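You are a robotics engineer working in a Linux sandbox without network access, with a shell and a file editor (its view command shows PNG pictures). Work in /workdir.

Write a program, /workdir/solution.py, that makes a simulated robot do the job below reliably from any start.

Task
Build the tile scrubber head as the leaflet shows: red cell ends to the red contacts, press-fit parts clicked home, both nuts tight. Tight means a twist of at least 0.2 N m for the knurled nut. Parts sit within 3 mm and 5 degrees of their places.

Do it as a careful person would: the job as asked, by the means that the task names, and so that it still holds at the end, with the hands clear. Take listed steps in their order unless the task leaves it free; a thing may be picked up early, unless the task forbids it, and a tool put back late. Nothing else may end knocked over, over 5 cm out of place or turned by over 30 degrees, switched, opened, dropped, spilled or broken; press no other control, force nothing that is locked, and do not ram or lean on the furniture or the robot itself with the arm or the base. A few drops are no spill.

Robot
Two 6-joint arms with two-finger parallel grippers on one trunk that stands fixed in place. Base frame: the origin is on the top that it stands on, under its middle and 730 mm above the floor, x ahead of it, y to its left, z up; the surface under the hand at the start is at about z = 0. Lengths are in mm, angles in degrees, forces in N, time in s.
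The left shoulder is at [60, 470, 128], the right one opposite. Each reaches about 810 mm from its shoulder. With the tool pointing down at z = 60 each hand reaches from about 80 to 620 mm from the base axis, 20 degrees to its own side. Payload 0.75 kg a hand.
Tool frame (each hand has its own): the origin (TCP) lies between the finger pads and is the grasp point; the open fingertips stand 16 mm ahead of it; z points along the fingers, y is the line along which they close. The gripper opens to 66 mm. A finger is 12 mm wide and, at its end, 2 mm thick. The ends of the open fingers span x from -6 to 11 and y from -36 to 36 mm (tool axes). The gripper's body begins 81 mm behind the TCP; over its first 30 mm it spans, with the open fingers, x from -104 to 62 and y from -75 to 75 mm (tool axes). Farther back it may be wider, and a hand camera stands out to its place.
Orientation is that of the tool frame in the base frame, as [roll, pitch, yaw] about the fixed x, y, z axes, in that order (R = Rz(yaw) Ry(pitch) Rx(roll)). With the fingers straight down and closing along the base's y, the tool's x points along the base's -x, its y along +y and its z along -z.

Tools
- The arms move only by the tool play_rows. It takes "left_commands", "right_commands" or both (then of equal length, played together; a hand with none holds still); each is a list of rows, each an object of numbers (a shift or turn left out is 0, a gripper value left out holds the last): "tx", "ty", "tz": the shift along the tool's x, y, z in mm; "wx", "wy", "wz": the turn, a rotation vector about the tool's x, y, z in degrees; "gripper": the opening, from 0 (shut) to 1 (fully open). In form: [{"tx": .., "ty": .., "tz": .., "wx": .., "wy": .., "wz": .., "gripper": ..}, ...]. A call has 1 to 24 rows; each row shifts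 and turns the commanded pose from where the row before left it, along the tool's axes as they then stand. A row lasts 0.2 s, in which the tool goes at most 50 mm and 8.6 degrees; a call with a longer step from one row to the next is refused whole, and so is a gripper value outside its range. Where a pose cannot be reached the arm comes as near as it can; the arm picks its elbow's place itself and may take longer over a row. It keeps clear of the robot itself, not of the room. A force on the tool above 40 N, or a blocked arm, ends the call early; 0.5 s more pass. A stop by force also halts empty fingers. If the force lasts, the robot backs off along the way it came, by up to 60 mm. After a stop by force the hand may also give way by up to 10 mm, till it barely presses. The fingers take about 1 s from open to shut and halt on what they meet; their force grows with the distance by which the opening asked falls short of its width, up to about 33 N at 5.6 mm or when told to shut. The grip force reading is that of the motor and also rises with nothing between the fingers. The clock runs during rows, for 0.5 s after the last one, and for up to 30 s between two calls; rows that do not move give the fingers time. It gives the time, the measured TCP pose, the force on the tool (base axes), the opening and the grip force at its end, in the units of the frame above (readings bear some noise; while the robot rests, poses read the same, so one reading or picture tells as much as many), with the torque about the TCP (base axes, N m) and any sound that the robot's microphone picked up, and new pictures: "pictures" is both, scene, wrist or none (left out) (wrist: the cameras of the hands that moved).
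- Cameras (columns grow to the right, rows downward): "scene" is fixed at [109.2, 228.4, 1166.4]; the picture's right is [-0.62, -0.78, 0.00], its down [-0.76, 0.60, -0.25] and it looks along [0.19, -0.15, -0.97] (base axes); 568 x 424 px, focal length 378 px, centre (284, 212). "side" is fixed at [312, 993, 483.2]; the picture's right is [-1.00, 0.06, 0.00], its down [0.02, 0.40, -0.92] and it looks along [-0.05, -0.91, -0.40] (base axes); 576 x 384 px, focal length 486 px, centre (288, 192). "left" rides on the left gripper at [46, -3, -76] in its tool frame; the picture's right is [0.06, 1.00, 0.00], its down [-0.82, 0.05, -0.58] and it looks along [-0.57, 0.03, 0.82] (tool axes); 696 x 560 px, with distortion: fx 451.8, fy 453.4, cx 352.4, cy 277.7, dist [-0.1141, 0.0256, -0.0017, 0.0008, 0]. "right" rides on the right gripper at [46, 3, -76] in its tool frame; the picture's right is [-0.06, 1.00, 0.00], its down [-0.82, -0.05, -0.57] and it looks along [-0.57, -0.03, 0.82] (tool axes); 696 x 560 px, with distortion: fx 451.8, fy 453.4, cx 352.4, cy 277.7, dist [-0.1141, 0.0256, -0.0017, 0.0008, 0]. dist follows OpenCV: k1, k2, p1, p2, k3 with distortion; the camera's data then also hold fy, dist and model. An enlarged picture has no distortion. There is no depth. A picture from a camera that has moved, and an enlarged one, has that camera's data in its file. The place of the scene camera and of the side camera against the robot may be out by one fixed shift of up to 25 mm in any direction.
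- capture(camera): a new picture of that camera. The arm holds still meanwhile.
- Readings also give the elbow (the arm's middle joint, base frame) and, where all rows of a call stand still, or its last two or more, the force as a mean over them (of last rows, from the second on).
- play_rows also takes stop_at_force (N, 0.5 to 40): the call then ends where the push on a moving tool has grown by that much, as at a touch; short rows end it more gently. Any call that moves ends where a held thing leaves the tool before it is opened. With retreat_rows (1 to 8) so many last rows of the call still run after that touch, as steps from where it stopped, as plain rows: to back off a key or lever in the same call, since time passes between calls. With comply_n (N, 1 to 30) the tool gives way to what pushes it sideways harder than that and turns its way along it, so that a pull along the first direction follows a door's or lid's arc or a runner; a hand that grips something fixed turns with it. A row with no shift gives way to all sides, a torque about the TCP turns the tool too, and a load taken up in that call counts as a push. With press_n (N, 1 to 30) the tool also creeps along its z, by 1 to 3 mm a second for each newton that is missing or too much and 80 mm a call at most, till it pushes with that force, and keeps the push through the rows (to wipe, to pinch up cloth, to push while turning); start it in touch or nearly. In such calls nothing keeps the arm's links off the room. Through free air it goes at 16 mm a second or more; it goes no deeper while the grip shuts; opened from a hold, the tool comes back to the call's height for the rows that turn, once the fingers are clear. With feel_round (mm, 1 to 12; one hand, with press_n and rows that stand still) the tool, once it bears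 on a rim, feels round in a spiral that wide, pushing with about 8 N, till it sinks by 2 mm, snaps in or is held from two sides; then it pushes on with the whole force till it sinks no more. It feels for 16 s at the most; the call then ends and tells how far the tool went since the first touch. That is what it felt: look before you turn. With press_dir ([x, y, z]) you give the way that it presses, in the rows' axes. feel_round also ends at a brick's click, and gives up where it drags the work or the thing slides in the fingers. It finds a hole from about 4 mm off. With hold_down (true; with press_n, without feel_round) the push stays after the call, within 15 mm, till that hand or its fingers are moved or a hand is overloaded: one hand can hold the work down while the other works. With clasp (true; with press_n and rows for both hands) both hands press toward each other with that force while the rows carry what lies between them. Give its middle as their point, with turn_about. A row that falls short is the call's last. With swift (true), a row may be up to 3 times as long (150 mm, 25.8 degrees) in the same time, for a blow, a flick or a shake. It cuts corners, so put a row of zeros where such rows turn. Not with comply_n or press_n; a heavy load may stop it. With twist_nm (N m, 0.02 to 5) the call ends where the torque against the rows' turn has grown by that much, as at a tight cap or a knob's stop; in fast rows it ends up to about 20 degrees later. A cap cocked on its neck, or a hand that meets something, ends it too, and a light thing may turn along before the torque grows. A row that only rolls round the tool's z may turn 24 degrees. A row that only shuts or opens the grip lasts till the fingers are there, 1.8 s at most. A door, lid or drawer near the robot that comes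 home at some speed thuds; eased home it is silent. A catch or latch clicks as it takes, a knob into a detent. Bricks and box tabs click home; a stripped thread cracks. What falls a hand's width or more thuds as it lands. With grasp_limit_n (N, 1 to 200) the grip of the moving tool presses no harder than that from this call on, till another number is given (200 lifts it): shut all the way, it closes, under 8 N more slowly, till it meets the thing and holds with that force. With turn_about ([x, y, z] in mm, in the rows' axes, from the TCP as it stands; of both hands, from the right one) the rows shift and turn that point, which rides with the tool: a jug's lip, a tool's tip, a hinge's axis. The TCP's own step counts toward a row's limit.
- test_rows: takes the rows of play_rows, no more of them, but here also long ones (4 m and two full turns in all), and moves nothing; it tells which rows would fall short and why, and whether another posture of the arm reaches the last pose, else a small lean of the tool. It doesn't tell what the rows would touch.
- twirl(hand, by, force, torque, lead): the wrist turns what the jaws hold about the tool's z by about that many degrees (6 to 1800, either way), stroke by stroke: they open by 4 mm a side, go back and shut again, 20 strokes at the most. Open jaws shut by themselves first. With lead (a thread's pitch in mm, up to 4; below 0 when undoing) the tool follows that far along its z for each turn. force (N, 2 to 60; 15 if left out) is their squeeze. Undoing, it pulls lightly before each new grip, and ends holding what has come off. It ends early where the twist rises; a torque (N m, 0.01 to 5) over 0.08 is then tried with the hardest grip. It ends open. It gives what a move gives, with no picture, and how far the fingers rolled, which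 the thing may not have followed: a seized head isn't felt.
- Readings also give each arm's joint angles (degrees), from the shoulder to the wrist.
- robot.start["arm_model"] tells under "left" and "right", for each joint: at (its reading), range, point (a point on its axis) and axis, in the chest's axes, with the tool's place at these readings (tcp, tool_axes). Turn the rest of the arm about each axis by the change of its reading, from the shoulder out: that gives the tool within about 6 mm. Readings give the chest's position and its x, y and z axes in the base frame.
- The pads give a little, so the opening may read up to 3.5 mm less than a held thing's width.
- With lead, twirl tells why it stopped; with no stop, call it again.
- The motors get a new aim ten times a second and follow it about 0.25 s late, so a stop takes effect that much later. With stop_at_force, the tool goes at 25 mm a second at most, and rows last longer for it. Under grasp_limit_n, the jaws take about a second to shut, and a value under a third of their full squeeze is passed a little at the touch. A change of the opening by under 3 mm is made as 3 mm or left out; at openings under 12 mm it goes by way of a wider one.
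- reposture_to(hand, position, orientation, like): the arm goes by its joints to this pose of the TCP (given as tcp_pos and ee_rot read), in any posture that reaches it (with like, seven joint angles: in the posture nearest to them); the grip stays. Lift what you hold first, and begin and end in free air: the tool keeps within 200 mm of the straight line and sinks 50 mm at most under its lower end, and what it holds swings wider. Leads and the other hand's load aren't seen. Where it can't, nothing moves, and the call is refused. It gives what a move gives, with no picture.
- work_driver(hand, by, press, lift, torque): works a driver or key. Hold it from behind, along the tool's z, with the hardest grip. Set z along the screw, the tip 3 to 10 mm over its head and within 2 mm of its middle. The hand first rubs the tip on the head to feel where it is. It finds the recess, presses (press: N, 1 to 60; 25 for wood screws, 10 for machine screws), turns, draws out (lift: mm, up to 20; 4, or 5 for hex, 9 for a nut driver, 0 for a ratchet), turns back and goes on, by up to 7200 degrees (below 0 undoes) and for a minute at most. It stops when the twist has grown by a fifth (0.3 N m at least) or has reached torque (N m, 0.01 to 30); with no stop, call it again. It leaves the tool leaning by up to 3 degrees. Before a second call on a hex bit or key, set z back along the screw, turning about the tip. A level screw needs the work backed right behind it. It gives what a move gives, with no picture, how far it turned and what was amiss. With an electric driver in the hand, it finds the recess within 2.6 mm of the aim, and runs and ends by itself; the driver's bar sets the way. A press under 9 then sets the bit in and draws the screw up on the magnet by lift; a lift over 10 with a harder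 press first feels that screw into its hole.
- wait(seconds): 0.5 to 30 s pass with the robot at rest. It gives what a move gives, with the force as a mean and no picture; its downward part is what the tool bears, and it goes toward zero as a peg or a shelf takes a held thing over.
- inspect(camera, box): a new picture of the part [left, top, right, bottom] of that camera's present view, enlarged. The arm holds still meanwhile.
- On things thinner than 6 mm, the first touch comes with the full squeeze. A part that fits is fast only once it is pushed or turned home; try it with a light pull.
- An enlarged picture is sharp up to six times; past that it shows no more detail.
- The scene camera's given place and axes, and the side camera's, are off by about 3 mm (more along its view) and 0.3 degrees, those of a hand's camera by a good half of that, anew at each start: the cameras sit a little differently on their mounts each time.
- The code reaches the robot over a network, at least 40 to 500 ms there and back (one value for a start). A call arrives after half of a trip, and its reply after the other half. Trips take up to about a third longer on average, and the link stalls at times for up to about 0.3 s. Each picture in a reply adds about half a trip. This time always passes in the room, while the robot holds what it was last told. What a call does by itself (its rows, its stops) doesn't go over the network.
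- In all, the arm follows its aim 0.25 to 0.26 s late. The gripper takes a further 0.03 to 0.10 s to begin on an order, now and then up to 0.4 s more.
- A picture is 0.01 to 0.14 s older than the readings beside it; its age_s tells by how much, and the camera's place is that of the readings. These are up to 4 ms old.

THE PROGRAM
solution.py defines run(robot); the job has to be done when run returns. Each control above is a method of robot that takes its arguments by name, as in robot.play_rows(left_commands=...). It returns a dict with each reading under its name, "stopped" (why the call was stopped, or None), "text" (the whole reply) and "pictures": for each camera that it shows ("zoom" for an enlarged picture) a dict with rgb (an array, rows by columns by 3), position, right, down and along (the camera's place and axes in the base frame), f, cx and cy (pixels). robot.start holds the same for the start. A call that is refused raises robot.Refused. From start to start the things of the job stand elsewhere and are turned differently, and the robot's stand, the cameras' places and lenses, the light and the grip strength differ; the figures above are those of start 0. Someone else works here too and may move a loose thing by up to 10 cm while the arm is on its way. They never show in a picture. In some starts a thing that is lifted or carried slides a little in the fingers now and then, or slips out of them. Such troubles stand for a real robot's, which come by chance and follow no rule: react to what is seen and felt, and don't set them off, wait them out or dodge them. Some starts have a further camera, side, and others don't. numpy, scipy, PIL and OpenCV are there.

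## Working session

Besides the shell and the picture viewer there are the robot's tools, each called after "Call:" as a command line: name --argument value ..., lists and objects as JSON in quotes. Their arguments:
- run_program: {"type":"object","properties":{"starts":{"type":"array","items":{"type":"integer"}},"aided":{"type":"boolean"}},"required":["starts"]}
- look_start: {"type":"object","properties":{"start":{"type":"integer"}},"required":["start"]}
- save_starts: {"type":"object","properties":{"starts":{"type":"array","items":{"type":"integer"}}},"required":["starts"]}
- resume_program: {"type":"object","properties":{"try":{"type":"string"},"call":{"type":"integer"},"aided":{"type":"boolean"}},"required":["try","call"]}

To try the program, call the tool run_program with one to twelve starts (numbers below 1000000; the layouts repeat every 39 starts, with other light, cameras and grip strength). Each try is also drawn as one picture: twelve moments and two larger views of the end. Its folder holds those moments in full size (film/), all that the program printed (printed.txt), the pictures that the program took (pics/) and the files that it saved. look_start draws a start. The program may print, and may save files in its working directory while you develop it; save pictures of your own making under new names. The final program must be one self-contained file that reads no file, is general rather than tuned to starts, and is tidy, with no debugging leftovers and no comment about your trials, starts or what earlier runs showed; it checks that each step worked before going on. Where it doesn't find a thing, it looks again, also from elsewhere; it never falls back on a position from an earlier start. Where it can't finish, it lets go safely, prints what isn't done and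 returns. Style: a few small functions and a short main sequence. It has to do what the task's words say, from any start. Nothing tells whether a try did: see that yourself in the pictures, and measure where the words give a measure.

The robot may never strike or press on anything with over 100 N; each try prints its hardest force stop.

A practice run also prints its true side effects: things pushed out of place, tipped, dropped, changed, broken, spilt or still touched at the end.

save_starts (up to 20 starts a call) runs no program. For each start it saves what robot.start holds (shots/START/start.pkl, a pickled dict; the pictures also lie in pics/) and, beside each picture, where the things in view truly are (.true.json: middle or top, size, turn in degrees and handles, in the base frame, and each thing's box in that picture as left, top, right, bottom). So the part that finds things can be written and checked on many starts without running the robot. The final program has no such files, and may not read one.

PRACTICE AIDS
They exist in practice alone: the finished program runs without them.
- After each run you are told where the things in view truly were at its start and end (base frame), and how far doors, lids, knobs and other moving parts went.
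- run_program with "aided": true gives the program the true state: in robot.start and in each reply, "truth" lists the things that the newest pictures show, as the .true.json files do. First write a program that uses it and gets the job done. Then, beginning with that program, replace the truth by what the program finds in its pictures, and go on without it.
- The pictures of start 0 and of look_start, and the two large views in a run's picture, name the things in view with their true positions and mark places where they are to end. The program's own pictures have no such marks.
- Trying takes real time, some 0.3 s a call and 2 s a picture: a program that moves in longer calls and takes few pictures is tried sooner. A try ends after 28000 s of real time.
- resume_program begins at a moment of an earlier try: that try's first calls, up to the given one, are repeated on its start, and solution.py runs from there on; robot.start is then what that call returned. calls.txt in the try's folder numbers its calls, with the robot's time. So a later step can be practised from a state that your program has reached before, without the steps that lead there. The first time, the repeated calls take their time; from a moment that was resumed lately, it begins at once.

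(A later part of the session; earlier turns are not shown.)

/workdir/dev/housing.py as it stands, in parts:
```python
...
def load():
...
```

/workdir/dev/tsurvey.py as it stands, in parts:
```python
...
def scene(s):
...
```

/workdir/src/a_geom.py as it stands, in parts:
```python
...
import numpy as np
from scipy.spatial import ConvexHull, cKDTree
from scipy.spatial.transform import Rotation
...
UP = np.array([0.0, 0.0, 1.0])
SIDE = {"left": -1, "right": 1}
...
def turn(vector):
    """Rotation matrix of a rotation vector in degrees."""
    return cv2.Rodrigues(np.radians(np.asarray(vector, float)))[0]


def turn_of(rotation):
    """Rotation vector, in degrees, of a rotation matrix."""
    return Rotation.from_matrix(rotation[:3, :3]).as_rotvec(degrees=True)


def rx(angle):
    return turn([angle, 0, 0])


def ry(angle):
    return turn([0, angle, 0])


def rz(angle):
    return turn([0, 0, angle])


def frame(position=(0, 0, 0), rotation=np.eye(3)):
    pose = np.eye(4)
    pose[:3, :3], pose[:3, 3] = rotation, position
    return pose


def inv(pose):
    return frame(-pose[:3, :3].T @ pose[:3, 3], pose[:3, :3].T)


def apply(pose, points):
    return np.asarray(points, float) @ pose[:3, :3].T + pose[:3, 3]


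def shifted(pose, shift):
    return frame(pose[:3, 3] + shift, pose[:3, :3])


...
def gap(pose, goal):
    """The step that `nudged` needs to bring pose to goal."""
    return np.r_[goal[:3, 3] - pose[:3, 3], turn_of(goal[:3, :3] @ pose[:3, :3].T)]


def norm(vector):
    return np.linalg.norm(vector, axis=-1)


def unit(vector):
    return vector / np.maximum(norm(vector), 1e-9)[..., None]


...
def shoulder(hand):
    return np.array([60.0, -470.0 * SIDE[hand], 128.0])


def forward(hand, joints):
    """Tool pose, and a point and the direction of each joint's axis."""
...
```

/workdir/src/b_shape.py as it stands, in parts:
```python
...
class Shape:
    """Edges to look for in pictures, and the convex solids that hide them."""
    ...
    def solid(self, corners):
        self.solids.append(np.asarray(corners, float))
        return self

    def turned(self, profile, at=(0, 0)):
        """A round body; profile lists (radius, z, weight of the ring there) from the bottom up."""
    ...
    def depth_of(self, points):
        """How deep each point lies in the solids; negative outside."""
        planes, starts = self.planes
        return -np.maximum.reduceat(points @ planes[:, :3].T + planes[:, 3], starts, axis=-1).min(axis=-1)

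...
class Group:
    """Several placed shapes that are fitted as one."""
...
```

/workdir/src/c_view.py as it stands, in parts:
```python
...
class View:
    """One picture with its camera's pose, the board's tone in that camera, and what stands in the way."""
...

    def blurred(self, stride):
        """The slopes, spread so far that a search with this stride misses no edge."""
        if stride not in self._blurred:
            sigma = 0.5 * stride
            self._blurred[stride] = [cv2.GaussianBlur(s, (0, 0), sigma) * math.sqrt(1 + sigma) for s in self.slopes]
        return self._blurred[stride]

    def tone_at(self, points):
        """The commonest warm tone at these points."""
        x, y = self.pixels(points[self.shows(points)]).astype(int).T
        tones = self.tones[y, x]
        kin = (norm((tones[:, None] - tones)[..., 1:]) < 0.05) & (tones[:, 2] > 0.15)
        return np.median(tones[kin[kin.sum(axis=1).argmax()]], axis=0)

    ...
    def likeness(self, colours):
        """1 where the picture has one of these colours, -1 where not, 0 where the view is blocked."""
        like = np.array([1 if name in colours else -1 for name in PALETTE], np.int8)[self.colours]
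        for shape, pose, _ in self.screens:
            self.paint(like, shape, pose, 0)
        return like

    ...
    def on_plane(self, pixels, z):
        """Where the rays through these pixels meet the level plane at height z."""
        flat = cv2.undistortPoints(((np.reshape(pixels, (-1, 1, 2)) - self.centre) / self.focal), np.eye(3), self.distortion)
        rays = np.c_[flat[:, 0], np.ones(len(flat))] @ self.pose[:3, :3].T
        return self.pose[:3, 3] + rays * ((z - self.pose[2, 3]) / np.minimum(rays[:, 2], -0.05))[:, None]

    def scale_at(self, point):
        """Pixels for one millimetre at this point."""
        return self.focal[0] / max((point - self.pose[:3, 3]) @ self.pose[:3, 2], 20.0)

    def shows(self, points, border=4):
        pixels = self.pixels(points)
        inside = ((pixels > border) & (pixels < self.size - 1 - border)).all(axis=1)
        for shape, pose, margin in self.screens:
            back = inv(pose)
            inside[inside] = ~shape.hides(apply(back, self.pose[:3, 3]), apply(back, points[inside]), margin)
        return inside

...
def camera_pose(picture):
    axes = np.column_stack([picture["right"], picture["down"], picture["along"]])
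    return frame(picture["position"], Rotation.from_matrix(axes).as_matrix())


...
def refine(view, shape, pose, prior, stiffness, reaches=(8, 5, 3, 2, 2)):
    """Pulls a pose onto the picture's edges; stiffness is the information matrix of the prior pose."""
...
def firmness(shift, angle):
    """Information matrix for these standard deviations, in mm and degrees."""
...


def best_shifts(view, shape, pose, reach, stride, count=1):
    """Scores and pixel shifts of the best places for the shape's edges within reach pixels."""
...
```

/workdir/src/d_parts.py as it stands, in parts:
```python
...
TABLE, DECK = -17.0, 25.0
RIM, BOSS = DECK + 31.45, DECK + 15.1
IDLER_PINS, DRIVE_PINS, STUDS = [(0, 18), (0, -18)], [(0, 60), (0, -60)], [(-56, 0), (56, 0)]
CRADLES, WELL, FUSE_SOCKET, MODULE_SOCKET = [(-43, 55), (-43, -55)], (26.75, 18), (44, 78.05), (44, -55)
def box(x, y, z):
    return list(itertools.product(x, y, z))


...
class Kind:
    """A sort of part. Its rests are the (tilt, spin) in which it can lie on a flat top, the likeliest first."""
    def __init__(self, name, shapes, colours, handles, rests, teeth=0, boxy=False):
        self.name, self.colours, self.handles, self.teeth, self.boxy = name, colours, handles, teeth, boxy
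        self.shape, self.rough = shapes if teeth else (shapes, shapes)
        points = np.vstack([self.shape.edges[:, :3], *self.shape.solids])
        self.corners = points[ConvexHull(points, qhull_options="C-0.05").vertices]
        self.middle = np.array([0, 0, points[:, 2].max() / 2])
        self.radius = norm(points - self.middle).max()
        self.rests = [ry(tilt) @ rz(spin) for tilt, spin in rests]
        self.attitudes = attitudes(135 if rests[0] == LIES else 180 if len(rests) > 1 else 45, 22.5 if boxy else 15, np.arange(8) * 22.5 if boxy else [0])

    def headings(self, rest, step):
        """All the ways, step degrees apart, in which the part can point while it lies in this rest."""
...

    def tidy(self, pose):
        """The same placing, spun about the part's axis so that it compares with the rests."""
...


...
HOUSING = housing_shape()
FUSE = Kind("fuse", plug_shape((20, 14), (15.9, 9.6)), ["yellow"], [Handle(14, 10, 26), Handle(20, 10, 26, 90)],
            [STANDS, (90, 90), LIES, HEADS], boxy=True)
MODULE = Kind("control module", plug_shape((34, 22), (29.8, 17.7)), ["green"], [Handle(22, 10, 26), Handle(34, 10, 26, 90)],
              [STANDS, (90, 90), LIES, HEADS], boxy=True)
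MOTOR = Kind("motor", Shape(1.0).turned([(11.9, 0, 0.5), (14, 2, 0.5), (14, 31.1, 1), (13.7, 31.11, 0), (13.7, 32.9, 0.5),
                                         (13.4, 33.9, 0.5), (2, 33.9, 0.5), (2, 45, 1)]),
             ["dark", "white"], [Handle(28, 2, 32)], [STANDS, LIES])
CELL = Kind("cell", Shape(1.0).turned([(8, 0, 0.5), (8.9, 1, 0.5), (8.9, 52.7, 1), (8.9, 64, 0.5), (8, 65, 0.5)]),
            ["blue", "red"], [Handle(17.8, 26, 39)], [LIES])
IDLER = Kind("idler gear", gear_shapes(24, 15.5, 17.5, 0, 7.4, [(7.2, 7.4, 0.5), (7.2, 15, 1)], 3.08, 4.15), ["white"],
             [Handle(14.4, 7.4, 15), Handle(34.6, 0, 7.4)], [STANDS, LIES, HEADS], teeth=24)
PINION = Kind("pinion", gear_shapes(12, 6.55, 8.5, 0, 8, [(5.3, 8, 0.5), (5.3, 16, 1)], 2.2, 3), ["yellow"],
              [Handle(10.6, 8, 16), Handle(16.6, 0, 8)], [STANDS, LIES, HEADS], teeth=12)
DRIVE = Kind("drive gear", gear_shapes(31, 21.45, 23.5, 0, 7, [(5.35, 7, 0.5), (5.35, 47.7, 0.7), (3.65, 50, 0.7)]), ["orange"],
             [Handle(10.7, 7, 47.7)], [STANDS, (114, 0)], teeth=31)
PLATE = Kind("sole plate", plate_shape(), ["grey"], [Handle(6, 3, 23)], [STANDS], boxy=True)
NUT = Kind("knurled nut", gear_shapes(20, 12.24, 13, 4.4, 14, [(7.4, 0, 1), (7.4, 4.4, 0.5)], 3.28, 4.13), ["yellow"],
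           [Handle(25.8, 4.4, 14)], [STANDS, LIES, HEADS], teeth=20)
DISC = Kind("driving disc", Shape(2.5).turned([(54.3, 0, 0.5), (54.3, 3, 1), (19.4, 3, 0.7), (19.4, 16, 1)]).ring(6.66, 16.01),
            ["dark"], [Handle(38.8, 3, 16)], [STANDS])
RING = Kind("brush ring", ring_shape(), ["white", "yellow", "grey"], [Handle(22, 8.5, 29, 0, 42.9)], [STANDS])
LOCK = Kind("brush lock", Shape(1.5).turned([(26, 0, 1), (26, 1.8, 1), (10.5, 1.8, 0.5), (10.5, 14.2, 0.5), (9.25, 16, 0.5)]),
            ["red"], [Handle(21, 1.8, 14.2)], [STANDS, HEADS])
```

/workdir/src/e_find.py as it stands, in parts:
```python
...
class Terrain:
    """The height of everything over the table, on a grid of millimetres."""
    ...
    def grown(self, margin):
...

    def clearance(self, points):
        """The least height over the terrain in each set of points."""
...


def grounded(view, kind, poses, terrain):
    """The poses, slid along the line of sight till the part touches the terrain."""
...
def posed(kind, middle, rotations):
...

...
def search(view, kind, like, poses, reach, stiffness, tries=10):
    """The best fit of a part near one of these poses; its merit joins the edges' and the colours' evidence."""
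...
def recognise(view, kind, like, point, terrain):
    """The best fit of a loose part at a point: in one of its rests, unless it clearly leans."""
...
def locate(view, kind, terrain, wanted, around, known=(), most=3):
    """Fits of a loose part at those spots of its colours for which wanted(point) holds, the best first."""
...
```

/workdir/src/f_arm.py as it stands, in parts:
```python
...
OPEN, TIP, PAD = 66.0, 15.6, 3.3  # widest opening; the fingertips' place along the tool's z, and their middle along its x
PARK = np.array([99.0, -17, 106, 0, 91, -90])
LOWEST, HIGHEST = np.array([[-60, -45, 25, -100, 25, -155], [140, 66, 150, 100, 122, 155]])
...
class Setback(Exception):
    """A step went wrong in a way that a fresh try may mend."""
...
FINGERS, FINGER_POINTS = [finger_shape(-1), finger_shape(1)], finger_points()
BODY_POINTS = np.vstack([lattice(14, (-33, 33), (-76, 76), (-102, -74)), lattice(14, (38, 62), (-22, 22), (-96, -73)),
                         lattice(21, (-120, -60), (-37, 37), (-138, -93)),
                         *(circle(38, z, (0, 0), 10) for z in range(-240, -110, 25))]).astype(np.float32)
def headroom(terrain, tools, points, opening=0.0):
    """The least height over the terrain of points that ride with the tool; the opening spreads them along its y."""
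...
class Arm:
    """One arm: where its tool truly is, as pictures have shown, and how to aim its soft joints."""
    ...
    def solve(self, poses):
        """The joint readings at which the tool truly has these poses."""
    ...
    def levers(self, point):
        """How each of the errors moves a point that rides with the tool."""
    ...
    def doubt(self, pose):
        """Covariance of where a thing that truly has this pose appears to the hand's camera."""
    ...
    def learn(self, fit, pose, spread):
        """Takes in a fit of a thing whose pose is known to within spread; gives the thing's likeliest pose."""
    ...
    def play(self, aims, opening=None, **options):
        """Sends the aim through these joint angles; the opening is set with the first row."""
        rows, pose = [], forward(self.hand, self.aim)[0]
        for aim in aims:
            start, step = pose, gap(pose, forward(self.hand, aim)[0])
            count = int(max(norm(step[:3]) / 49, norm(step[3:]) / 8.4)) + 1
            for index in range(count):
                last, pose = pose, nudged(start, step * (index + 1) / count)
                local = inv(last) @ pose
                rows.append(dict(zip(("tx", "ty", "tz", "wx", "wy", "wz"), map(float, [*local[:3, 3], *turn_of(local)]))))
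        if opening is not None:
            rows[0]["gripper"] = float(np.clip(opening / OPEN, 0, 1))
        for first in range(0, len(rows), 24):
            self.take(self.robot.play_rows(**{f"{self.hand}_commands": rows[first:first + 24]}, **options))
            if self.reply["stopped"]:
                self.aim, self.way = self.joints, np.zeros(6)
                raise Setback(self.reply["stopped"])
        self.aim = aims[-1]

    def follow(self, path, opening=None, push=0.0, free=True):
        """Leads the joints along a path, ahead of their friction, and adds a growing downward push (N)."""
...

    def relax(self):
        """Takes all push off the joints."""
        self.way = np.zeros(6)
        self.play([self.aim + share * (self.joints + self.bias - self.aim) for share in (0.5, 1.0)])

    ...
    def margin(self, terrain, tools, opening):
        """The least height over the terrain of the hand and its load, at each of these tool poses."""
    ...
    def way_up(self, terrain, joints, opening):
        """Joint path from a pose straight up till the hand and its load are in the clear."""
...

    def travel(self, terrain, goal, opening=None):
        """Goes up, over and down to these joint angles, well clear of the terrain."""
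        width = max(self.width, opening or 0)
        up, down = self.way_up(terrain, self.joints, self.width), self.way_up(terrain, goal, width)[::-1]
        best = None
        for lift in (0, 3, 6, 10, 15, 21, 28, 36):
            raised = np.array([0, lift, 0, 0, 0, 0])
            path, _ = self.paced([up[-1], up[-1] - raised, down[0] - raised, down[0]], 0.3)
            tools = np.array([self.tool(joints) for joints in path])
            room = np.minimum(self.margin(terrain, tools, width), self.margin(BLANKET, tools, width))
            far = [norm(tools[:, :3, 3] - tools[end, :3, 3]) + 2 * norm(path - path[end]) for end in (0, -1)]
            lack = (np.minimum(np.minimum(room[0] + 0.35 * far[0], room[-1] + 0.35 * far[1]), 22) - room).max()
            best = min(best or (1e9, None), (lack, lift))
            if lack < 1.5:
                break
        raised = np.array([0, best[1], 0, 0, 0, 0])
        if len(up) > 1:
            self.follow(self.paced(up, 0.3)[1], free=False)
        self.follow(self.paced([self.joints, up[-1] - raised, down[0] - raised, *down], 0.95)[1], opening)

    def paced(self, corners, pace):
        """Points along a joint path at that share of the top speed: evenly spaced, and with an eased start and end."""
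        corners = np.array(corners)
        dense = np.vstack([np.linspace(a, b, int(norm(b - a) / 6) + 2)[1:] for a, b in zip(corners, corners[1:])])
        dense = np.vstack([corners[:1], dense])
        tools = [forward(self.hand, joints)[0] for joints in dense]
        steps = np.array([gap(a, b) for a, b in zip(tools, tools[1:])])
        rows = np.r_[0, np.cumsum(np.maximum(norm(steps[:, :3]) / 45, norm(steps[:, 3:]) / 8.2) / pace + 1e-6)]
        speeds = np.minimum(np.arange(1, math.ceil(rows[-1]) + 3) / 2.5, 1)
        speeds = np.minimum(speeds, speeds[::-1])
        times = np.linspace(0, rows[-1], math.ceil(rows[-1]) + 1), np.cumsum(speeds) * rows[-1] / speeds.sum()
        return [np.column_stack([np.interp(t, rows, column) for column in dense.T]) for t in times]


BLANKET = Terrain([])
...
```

```bash
cd /workdir; python3 - <<'E'
s=open('src/f_arm.py').read()
a=s.index("    def travel(self");b=s.index("    def paced(")
s=s[:a]+'''    def travel(self, terrain, goal, opening=None):
        """Goes up, over and down to these joint angles, well clear of the terrain."""
        width = max(self.width, opening or 0)
        up, down = self.way_up(terrain, self.joints, self.width), self.way_up(terrain, goal, width)[::-1]
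        options = []
        for lift in np.outer((0, 3, 6, 10, 15, 21, 28, 36), np.eye(6)[1]):
            corners = [up[-1], up[-1] - lift, down[0] - lift, down[0]]
            path = self.paced(corners, 0.3)
            tools = np.array([self.tool(joints) for joints in path])
            room = np.minimum(self.margin(terrain, tools, width), self.margin(BLANKET, tools, width))
            wanted = [room[end] + 0.3 * norm(tools[:, :3, 3] - tools[end, :3, 3]) + 0.3 * norm(path - path[end]) for end in (0, -1)]
            options.append(((np.minimum(np.minimum(*wanted), 22) - room).max(), corners))
            if options[-1][0] < 1.5:
                break
        if len(up) > 1:
            self.follow(self.paced(up, 0.25), free=False)
        self.follow(self.paced(min(options, key=lambda option: option[0])[1], 0.95), opening)
        if len(down) > 1:
            self.follow(self.paced(down, 0.25))

    def paced(self, corners, pace):
        """The rows of a joint path, at that share of the top speed, with an eased start and end."""
        dense = np.vstack([corners[0], *(np.linspace(a, b, int(norm(b - a) / 6) + 2)[1:] for a, b in zip(corners, corners[1:]))])
        tools = [forward(self.hand, joints)[0] for joints in dense]
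        steps = np.array([gap(a, b) for a, b in zip(tools, tools[1:])])
        rows = np.r_[0, np.cumsum(np.maximum(norm(steps[:, :3]) / 45, norm(steps[:, 3:]) / 8.2) / pace + 1e-6)]
        speeds = np.minimum(np.arange(1, math.ceil(rows[-1]) + 3) / 2.5, 1)
        times = np.cumsum(np.minimum(speeds, speeds[::-1]))
        return np.column_stack([np.interp(times * rows[-1] / times[-1], rows, column) for column in dense.T])


BLANKET = Terrain([])
BLANKET.heights[:] = 40.0
'''
s=s.replace('''map(float, [*local[:3, 3], *turn_of(local)]))))''','''np.r_[local[:3, 3], turn_of(local)].round(5).tolist())))''')
s=s.replace('''    def relax(self):''','''    def dip(self, depth):
        """The turn of the shoulder alone that lowers the tool by this much."""
        return np.eye(6)[1] * -depth / self.levers(self.tool()[:3, 3])[2, 1]

    def relax(self):''')
open('src/f_arm.py','w').write(s)
s=open('src/d_parts.py').read()
s=s.replace('''        self.rests = [''','''        self.skin = np.vstack([self.corners, self.rough.edges[::2, :3]])
        self.spins = np.array([frame(rotation=rz(spin)) for spin in range(0, 360, 180 if boxy else 15)])
        self.rests = [''')
open('src/d_parts.py','w').write(s)
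E
cat > src/g_plan.py <<'E'
# ---------------------------------------------------------------- choosing grips

Grips = collections.namedtuple("Grips", "poses widths costs")  # poses of the tool in the part's frame
REGRIP = 7.0


class Ground:
    """The terrain that a hand has to clear, with a tight and a roomy margin."""

    def __init__(self, terrain):
        self.tight, self.roomy = terrain.grown(2), terrain.grown(6)


@functools.cache
def grips_of(kind):
    """All ways to hold a part by its handles; the cost grows as the pads' hold gets shorter."""
    found = []
    for rank, handle in enumerate(kind.handles):
        anchors = np.linspace(handle.low + 3.5, handle.high - 3, 2 + (handle.high - handle.low > 12))
        fingers = FINGER_POINTS + np.outer(np.sign(FINGER_POINTS[:, 1]), (0, handle.width / 2 + 1.5, 0))
        for pitch, anchor, depth, offset in itertools.product(np.arange(-180, 180, 7.5), anchors, (2.2, 6), {handle.offset, -handle.offset}):
            tool = frame((0, offset, anchor), ry(180 + pitch)) @ frame((-PAD, 0, depth - TIP))
            x, _, z = apply(inv(tool), np.outer(np.arange(handle.low + 0.25, handle.high, 0.5), UP)).T
            hold = 0.5 * np.sum((z < TIP) & (z > -TIP) & (np.abs(x - PAD) < 5 + 0.18 * (TIP - z)))
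            tool = frame(rotation=rz(handle.yaw)) @ tool
            if hold > 3.5 and kind.rough.depth_of(apply(tool, fingers)).max() < -0.9:
                shallow = depth < 3 and abs(math.sin(math.radians(pitch))) > 0.3
                found.append((tool, handle.width, 0.8 * rank + 5 * max(0, 1 - hold / 12) ** 2 + shallow))
    return Grips(*map(np.array, zip(*found)))


def posture_costs(arm, tools):
    """How awkward each tool pose is for the arm; infinite outside its joints' ranges."""
    joints = arm.solve(tools)
    crowding = np.maximum(0, 1 - np.minimum(joints - LOWEST, HIGHEST - joints) / 15)
    skyward = np.maximum(0, tools[..., 2, :3] @ arm.mount[:3, 2] + 0.6)
    costs = 2 * (crowding ** 2).sum(axis=-1) + (joints[..., 3] / 50) ** 2 + 3 * skyward + (tools[..., 2, 1] / 0.3) ** 2
    return np.where((crowding < 1).all(axis=-1), costs, np.inf)


def grip_costs(arm, kind, placings, grips, ground, seated=False, slack=0.0):
    """For each placing (they differ in yaw and place only) and each grip: the least cost, and the spin that has it."""
    local = kind.spins[:, None] @ grips.poses
    first, widths = placings[0] @ local, np.broadcast_to(grips.widths, local.shape[:2])
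    usable = (first[..., 2, 2] < -0.46) & (np.abs(first[..., 2, 1]) < 0.36)
    own = Terrain([(kind.rough, placings[0])]).grown(2)
    usable[usable] = np.minimum(headroom(own, first[usable], FINGER_POINTS, widths[usable] + 12),
                                headroom(own, first[usable], BODY_POINTS)) > 0.7 - slack
    tools = placings[:, None] @ local[usable]
    costs = posture_costs(arm, tools) + (1 + seated) * 7.5 * (1 + tools[..., 2, 2])
    reached = np.isfinite(costs)
    tools, openings = tools[reached], np.broadcast_to(widths[usable] + (5 if seated else 10), costs.shape)[reached]
    height = np.minimum(headroom(ground.tight, tools, FINGER_POINTS, openings), headroom(ground.roomy, tools, BODY_POINTS))
    cramped = headroom(ground.roomy, tools, FINGER_POINTS, openings) < np.minimum(height - 1, 2)
    costs[reached] += np.where(height > 0.7 - slack, 1.5 * cramped + 0.8 * np.maximum(0, 2.5 - height), np.inf)
    table = np.full((len(placings), *usable.shape), np.inf)
    table[:, usable] = costs
    return table.min(axis=1), table.argmin(axis=1)


class Route:
    """The cheapest way for a part to its seat: straight there, or by setting it down and taking it anew."""

    def __init__(self, seat, grounds, spot):
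        self.seat, self.kind, self.grounds, self.spot = seat, seat.kind, grounds, spot
        self.grips = grips_of(self.kind)
        self.final = {arm: self.costs(arm, seat.pose[None], seated=True)[0][0] for arm in grounds}

    def costs(self, arm, placings, grips=None, **options):
        return grip_costs(arm, self.kind, placings, grips or self.grips, self.grounds[arm], **options)

    @functools.cached_property
    def stages(self):
        """For each of the part's rests, its placings at the free spot."""
        stages = [posed(self.kind, self.spot, self.kind.headings(rest, 30)) for rest in self.kind.rests]
        for placings in stages:
            placings[:, 2, 3] += self.spot[2] - apply(placings[0], self.kind.corners)[:, 2].min()
        return stages

    @functools.cached_property
    def onward(self):
        """The cost that remains with each grip of each arm, and from each placing at the free spot."""
        tables = {arm: np.vstack([self.costs(arm, placings)[0] for placings in self.stages]) for arm in self.grounds}
        held = self.final
        for _ in range(3):
            lying = REGRIP + np.min([tables[arm] + self.grips.costs + held[arm] for arm in tables], axis=(0, 2))
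            held = {arm: np.minimum(self.final[arm], (tables[arm] + lying[:, None]).min(axis=0)) for arm in tables}
        return held, lying

    def pick(self, pose, favourite=None):
        """Cost, arm, tool pose and width of the best grip on a part at this pose; a favourite arm and tool pose count."""
        def best(remaining):
            options = []
            for arm, (costs, spins) in tables.items():
                tools = pose @ self.kind.spins[spins[0]] @ self.grips.poses
                total = costs[0] + self.grips.costs + remaining[arm]
                if favourite:
                    total = total + 3 * (arm is not favourite[0]) + np.minimum(norm(norm(tools[:, :3, :3] - favourite[1][:3, :3])), 1)
                options.append((total.min(), arm, tools[total.argmin()], self.grips.widths[total.argmin()]))
            return min(options, key=lambda option: option[0])

        tables = {arm: self.costs(arm, pose[None]) for arm in self.grounds}
        direct = best(self.final)
        return direct if direct[0] < REGRIP + 5 else best(self.onward[0])

    def place(self, arm):
        """Where the part in this hand goes next, and whether that is its seat."""
        grip = Grips(inv(arm.hold)[None], np.array([arm.width + 1]), None)
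        (cost,), (spin,) = self.costs(arm, self.seat.pose[None], grip, seated=True, slack=4.0)
        if cost[0] > REGRIP + 4:
            costs, spins = (np.concatenate(column)[:, 0] for column in zip(*(self.costs(arm, p, grip, slack=2.5) for p in self.stages)))
            costs = costs + self.onward[1]
            if costs.min() < cost[0]:
                return np.vstack(self.stages)[costs.argmin()] @ self.kind.spins[spins[costs.argmin()]], False
        if not np.isfinite(cost[0]):
            raise Setback("there is no way to set the part down as it is held")
        return self.seat.pose @ self.kind.spins[spin[0]], True
E
cat >> src/d_parts.py <<'E'

# A seat: the part's pose there, how far it slides in, the push (N) that it takes, and the opening and height of fingertips on it.
Seat = collections.namedtuple("Seat", "kind pose depth push thumb")


def seats_of(kind, places, z, entry, push=0.0, thumb=None, rotation=np.eye(3)):
    return [Seat(kind, frame((*place, z), rotation), entry - z, push, thumb) for place in places]


def leaflet_steps(red_ends):
    """All seats in the leaflet's order; red_ends tells for each cell holder on which side (y) its red contact is."""
    cells = [Seat(CELL, frame((x, y - 32.5 * end, DECK + 11.3), rx(-90 * end)), 14.2, 26, (0, 8.9)) for (x, y), end in zip(CRADLES, red_ends)]
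    return [*seats_of(FUSE, [FUSE_SOCKET], DECK, DECK + 9.25, 26, (0, 26), rz(90)),
            *seats_of(MODULE, [MODULE_SOCKET], DECK, DECK + 9.25, 26, (0, 26), rz(90)),
            *seats_of(MOTOR, [WELL], 5.0, DECK, 26, (14, 33.9)),
            *cells,
            *seats_of(IDLER, IDLER_PINS, BOSS, BOSS + 13),
            *seats_of(PINION, [WELL], BOSS, 50.0, 26, (0, 16)),
            *seats_of(DRIVE, DRIVE_PINS, BOSS, BOSS + 13),
            *seats_of(PLATE, [(0, 0)], RIM + 0.4, BOSS + 50),
            *seats_of(NUT, STUDS, RIM + 3.4, RIM + 17.3),
            *seats_of(DISC, DRIVE_PINS, RIM + 5.4, BOSS + 50, 26, (24, 16)),
            *seats_of(RING, DRIVE_PINS, RIM + 8.4, RIM + 21.4, 26, (52, 8.5)),
            *seats_of(LOCK, DRIVE_PINS, RIM + 21.4, BOSS + 50, 26, (0, 16))]
E
cat > src/h_bench.py <<'E'
# ---------------------------------------------------------------- the bench: what is where

def blocks(*boxes):
    shape = Shape()
    for corners in boxes:
        shape.solid(corners)
    return shape


BOARD = blocks(box((-160, 168.5), (-449, 449), (TABLE, 0)), box((-85, -74), (-103, 103), (0, 10)),
               *(box((-58, 58), (k * 121, k * 131), (0, 10)) for k in (-1, 1)))
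FENCES = blocks(box((168, 360), (-280, 345), [TABLE]) + box((253, 360), (-280, 345), [133]) + box([360], (-280, 345), [320]),
                box((175, 360), (335, 530), (TABLE, 12)), box((285, 360), (-700, 700), (TABLE, 900)),
                box((-520, 360), (-700, -603), (TABLE, 900)))
BOARD_POINTS = np.array(box(range(-150, 160, 20), range(-440, 450, 20), [0.0]))
KIN = [[PLATE], [RING], [DISC], [LOCK], [DRIVE], [CELL], [IDLER], [MODULE], [MOTOR], [NUT, FUSE, PINION]]  # alike in colour
STILL = np.zeros((6, 6))


def variance(shift, angle):
    return np.linalg.inv(firmness(shift, angle))


class Part:
    def __init__(self, kind, pose):
        self.kind, self.pose = kind, pose

    @property
    def middle(self):
        return apply(self.pose, self.kind.middle)


def pieces(parts):
    return [(part.kind.rough, part.pose) for part in parts]


def realigned(view, pose, shift):
    """The pose, swung about the camera till it has moved by that many pixels."""
    eye, swing = view.pose[:3, 3], turn(np.degrees(view.pose[:3, :3] @ [-shift[1], shift[0], 0] / view.focal[0]))
    return frame(eye + swing @ (pose[:3, 3] - eye), swing @ pose[:3, :3])


def enlarged(robot, scene, points, fineness=1.4):
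    """One picture of the part of the scene around these points, pieced together from enlargements."""
    zoom = min(6.0, fineness / scene.scale_at(points.mean(axis=0)))
    pixels = np.clip(scene.pixels(points), 0, scene.size - 1)
    low, high, tile = np.floor(pixels.min(axis=0)), pixels.max(axis=0) + 1, np.floor(scene.size / zoom)
    canvas = np.zeros((*np.ceil((high - low) * zoom).astype(int)[::-1], 3), np.uint8)
    centre = (scene.centre + 0.5 - low) * zoom
    for cell in np.unique((pixels - low) // (tile - 2), axis=0):
        corner = np.minimum(low + cell * (tile - 2), scene.size - tile)
        piece = robot.inspect(camera="scene", box=[*map(int, corner), *map(int, corner + tile)])["pictures"]["zoom"]
        k = zoom * scene.focal[0] / piece["f"]
        shift = centre - k * np.array([piece["cx"], piece["cy"]]) + 0.5 * (k - 1)
        cv2.warpAffine(piece["rgb"], np.c_[k * np.eye(2), shift], canvas.shape[1::-1], canvas, borderMode=cv2.BORDER_TRANSPARENT)
    return dict(rgb=canvas, f=zoom * scene.focal[0], cx=centre[0], cy=centre[1])


def rough_housing(scene):
    """The housing's place in the base frame, from the teal of its rim."""
    points = np.array(box(range(200, 600, 20), range(-400, 400, 20), [-TABLE]))
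    scene.board = scene.tone_at(points)
    spots = scene.on_plane(np.argwhere(scene.likeness(["teal"]) > 0)[:, ::-1], RIM - TABLE - 10)
    for _ in range(2):
        near = (np.abs(points[:, None, :2] - spots[:, :2]) < (85, 132)).all(axis=2)
        best = points[near.sum(axis=1).argmax()]
        points = best + box(range(-40, 41, 4), range(-40, 41, 4), [0])
    inside = spots[(np.abs(spots[:, :2] - best[:2]) < (100, 150)).all(axis=1)]
    return frame((*np.percentile(inside[:, :2], (3, 97), axis=0).mean(axis=0), -TABLE))


def identify(view, kinds, wanted, floor, known):
    """Those of the wanted parts (kinds alike in colour) that a view shows."""
    spots = []
    for kind in kinds:
        on_table = lambda point: -310 < point[0] < 200 and abs(point[1]) < 600
        for fit in locate(view, kind, floor, on_table, 10 * UP, known, len(wanted) + 3) if kind in wanted else []:
            middle = apply(fit.pose, kind.middle)
            spot = next((spot for place, spot in spots if norm(place[:2] - middle[:2]) < 1.2 * min(kind.radius, 45)), None)
            if spot is None:
                spots.append((middle, {kind: fit}))
            else:
                spot.setdefault(kind, fit)
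    merits = np.array([[spot[kind].merit if kind in spot else 0 for _, spot in spots] for kind in wanted])
    pairs = zip(*linear_sum_assignment(np.maximum(merits, 0.35), maximize=True))
    return [Part(wanted[row], spots[column][1][wanted[row]].pose) for row, column in pairs if merits[row, column] > 0.35]


def resting(kind, pose, floor):
    """The pose as it is if the part lies flat in one of its rests, or None if it leans."""
    pose = kind.tidy(pose) if kind.boxy else pose
    for rest in kind.rests:
        own = rest[2] if kind.boxy else np.r_[unit(pose[2, :2]) * norm(rest[2, :2]), rest[2, 2]]
        lean = np.cross(pose[:3, :3] @ own, UP)
        if own @ pose[2, :3] > math.cos(math.radians(1.5 + 60 / kind.radius)):
            flat = posed(kind, apply(pose, kind.middle), (turn(np.degrees(lean)) @ pose[:3, :3])[None])[0]
            height = floor.clearance(apply(flat, kind.middle + 0.999 * (kind.corners - kind.middle)))
            return shifted(flat, -height * UP) if abs(height) < 7 else None


class Bench:
    """The arms, the housing with what is fitted to it, and the loose parts."""

    def __init__(self, robot):
        self.robot, self.arms = robot, [Arm(robot, hand) for hand in SIDE]
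        self.loose, self.fitted, self.seats, self.tones, self.busy = [], [], [], {}, None
        self.origin = self.scene_pose = None

    def assembly(self):
        return Group([(HOUSING, np.eye(4)), *pieces(self.fitted)])

    def floor(self, parts=()):
        """What a loose part can lie on."""
        return Terrain([(BOARD, np.eye(4)), *self.assembly().pieces, *pieces(parts)])

    def grounds(self, without=None):
        """For each arm, all that it has to clear."""
        common = Terrain([(FENCES, np.eye(4))], self.floor([part for part in self.loose if part is not without]))
        grounds = {}
        for arm in self.arms:
            at = shoulder(arm.hand)[:2]
            robot = Shape().turned([(65, 0, 0), (65, 900, 0)]).turned([(100, 0, 0), (100, 22, 0), (70, 22, 0), (70, 175, 0)], at)
            robot.solid(box((-200, 100), (arm.side * 110, arm.side * 700), (0, 600)))
            grounds[arm] = Ground(Terrain([(robot, frame(-self.origin))], common))
        return grounds

    def use(self, arm):
        """Parks the other arm, or both."""
        if self.busy not in (None, arm):
            self.busy.travel(self.grounds()[self.busy].roomy, PARK)
        self.busy = arm

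    # -- the scene camera

    def scene_view(self):
        """The whole bench, enlarged, with the arms parked."""
        self.use(None)
        picture = self.robot.capture(camera="scene")["pictures"]["scene"]
        if self.scene_pose is None:
            self.scene_pose = inv(rough_housing(View(picture))) @ camera_pose(picture)
        area = np.array(box(range(-310, 211, 20), range(-600, 601, 20), [5.0]))
        view = View(enlarged(self.robot, View(picture, self.scene_pose), area), self.scene_pose)
        if self.origin is None:
            self.find_housing(view, camera_pose(picture))
        view.board = self.tones.setdefault("scene", view.tone_at(BOARD_POINTS))
        return view

    def find_housing(self, view, camera):
        starts = [frame(view.on_plane(view.pixels(np.zeros(3)) + shift, 0)[0]) for _, shift in best_shifts(view, HOUSING, np.eye(4), 60, 3, 3)]
        fit = max((refine(view, HOUSING, start, start, firmness(25, (0.3, 0.3, 3)), (6, 4, 3, 2, 2, 2)) for start in starts), key=lambda f: f.score)
        if fit.score < 0.35:
            self.scene_pose = None
            raise Setback("the housing is not to be seen")
        self.scene_pose = view.pose = inv(fit.pose) @ view.pose
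        self.origin = np.r_[(camera @ inv(view.pose))[:2, 3], -TABLE]
        for arm in self.arms:
            arm.origin = self.origin
        redness = [[view.tones[tuple(view.pixels(np.array([x, y + end * 35.2, DECK + 16])).round().astype(int)[::-1])][1]
                    for end in (-1, 1)] for x, y in CRADLES]
        self.seats = leaflet_steps([(-1, 1)[np.argmax(ends)] for ends in redness])

    def survey(self):
        """Finds all loose parts anew."""
        view = self.scene_view()
        self.loose = []
        self.spot_parts(view, KIN)

    def missing(self, kinds):
        have = collections.Counter(part.kind for part in self.loose + self.fitted)
        return list((collections.Counter(seat.kind for seat in self.seats if seat.kind in kinds) - have).elements())

    def spot_parts(self, view, groups):
        """Adds those missing parts of these groups that the view shows."""
        stand = Shape().turned([(100, 0, 0), (100, 70, 0)])
        stands = [(stand, frame(shoulder(hand) * (1, 1, 0) - self.origin)) for hand in SIDE]
        for kinds in filter(self.missing, groups):
            floor = self.floor([part for part in self.loose if part.kind is PLATE])
            taken = [(BUSHES if part.kind is PLATE else part.kind.rough, part.pose) for part in self.loose + self.fitted]
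            for part in identify(view, kinds, self.missing(kinds), floor, stands + taken + [(HOUSING, np.eye(4))]):
                flat = resting(part.kind, part.pose, floor)
                part.pose = grounded(view, part.kind, (part.pose if flat is None else flat)[None], floor)[0]
                self.loose.append(part)

    # -- the hands' cameras

    def hand_view(self, arm):
        view = View(arm.picture(), arm.tool() @ arm.mount, arm.fingers(), self.tones.get(arm.hand))
        if arm.load:
            view.screens.append((arm.load.kind.rough, arm.tool() @ arm.hold, 2.5))
        return view

    def register(self, arm, view):
        """Learns where the arm truly is from the assembly in its picture."""
        assembly, place = self.assembly(), np.eye(4)
        stiffness = np.linalg.inv(arm.doubt(place))
        fit = refine(view, assembly, place, place, stiffness, (10, 6, 4, 3, 2))
        for reach in (24, 72):
            if fit.score < 0.55:
                starts = [realigned(view, place, shift) for _, shift in best_shifts(view, assembly, place, reach, 4, 3)]
                fits = [refine(view, assembly, start, place, stiffness, (16, 12, 8, 8, 5, 3, 2)) for start in starts]
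                fit = max([fit, *fits], key=lambda fit: fit.score)
        if fit.score > 0.4:
            before = arm.tool()
            arm.learn(fit, place, STILL)
            view.move(arm.tool() @ inv(before))
        return fit.score > 0.4

    def calibrate(self, arm):
        """Shows the housing to a hand's camera from several sides."""
        self.use(arm)
        ground, seen = self.grounds()[arm], 0
        for x, y, tilt, lean, spin in ((-50, 70, 15, 0, 0), (-10, 60, 15, 20, 70), (-50, 40, 15, -20, -70), (-70, 90, 10, 0, 20)):
            point = np.array([x, -arm.side * y, 170])
            heading = math.degrees(math.atan2(*(point + self.origin - shoulder(arm.hand))[1::-1]))
            arm.travel(ground.roomy, arm.solve(frame(point, rz(heading) @ rx(lean) @ ry(180 - tilt) @ rz(spin))), OPEN)
            view = self.hand_view(arm)
            if self.register(arm, view):
                self.tones.setdefault(arm.hand, view.tone_at(BOARD_POINTS))
                seen += 1
            if seen == 3:
                return
        if not seen:
            raise Setback(f"the {arm.hand} hand does not see the housing")

    def sight(self, arm, part, thorough):
        """Measures a loose part anew with a hand's camera; False if it is not there."""
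        kind, view = part.kind, self.hand_view(arm)
        others = [other for other in self.loose if other is not part]
        floor, like = self.floor([other for other in others if other.kind is PLATE]), view.likeness(kind.colours)
        if thorough:
            fit = recognise(view, kind, like, part.middle, floor)
        else:
            fit = search(view, kind, like, part.pose[None], 4.0, firmness(2.5, 2.5))
        if thorough and fit.merit < 0.6:
            known = pieces([other for other in others + self.fitted if set(other.kind.colours) & set(kind.colours)])
            near = lambda point: norm(point - part.middle) < 130
            fit = max([fit, *locate(view, kind, floor, near, part.middle, known)], key=lambda fit: fit.merit)
        if fit.merit < 0.4:
            return False
        flat, part.pose = resting(kind, fit.pose, floor), fit.pose
        if flat is not None:
            spread = variance((10, 10, 0.4), (0.3, 0.3, 10))
            fit = refine(view, kind.shape, kind.tidy(fit.pose) if kind.boxy else fit.pose, flat, np.linalg.inv(arm.doubt(flat) + spread), (3, 2))
            part.pose = arm.learn(fit, flat, spread)
        return True
E
python3 - <<'E'
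s=open('/workdir/src/a_geom.py').read()
s=s.replace("from scipy.spatial import Conv","from scipy.optimize import linear_sum_assignment\nfrom scipy.spatial import Conv")
open('/workdir/src/a_geom.py','w').write(s)
s=open('/workdir/src/c_view.py').read()
s=s.replace('''    def blurred(self''','''    def move(self, correction):
        """Moves the camera, and the screens that ride with it."""
        self.pose = correction @ self.pose
        self.screens = [(shape, correction @ pose, margin) for shape, pose, margin in self.screens]

    def blurred(self''')
open('/workdir/src/c_view.py','w').write(s)
s=open('/workdir/src/d_parts.py').read()
s=s.replace('''NUT = Kind(''','''BUSHES = Shape().turned([(14, 0, 0), (14, 6, 0)], DRIVE_PINS[0]).turned([(14, 0, 0), (14, 6, 0)], DRIVE_PINS[1])
BUSHES.solid(box((-15, 15), (-5, 5), (0, 24)))
NUT = Kind(''')
open('/workdir/src/d_parts.py','w').write(s)
E
```

```text
(no output)
```

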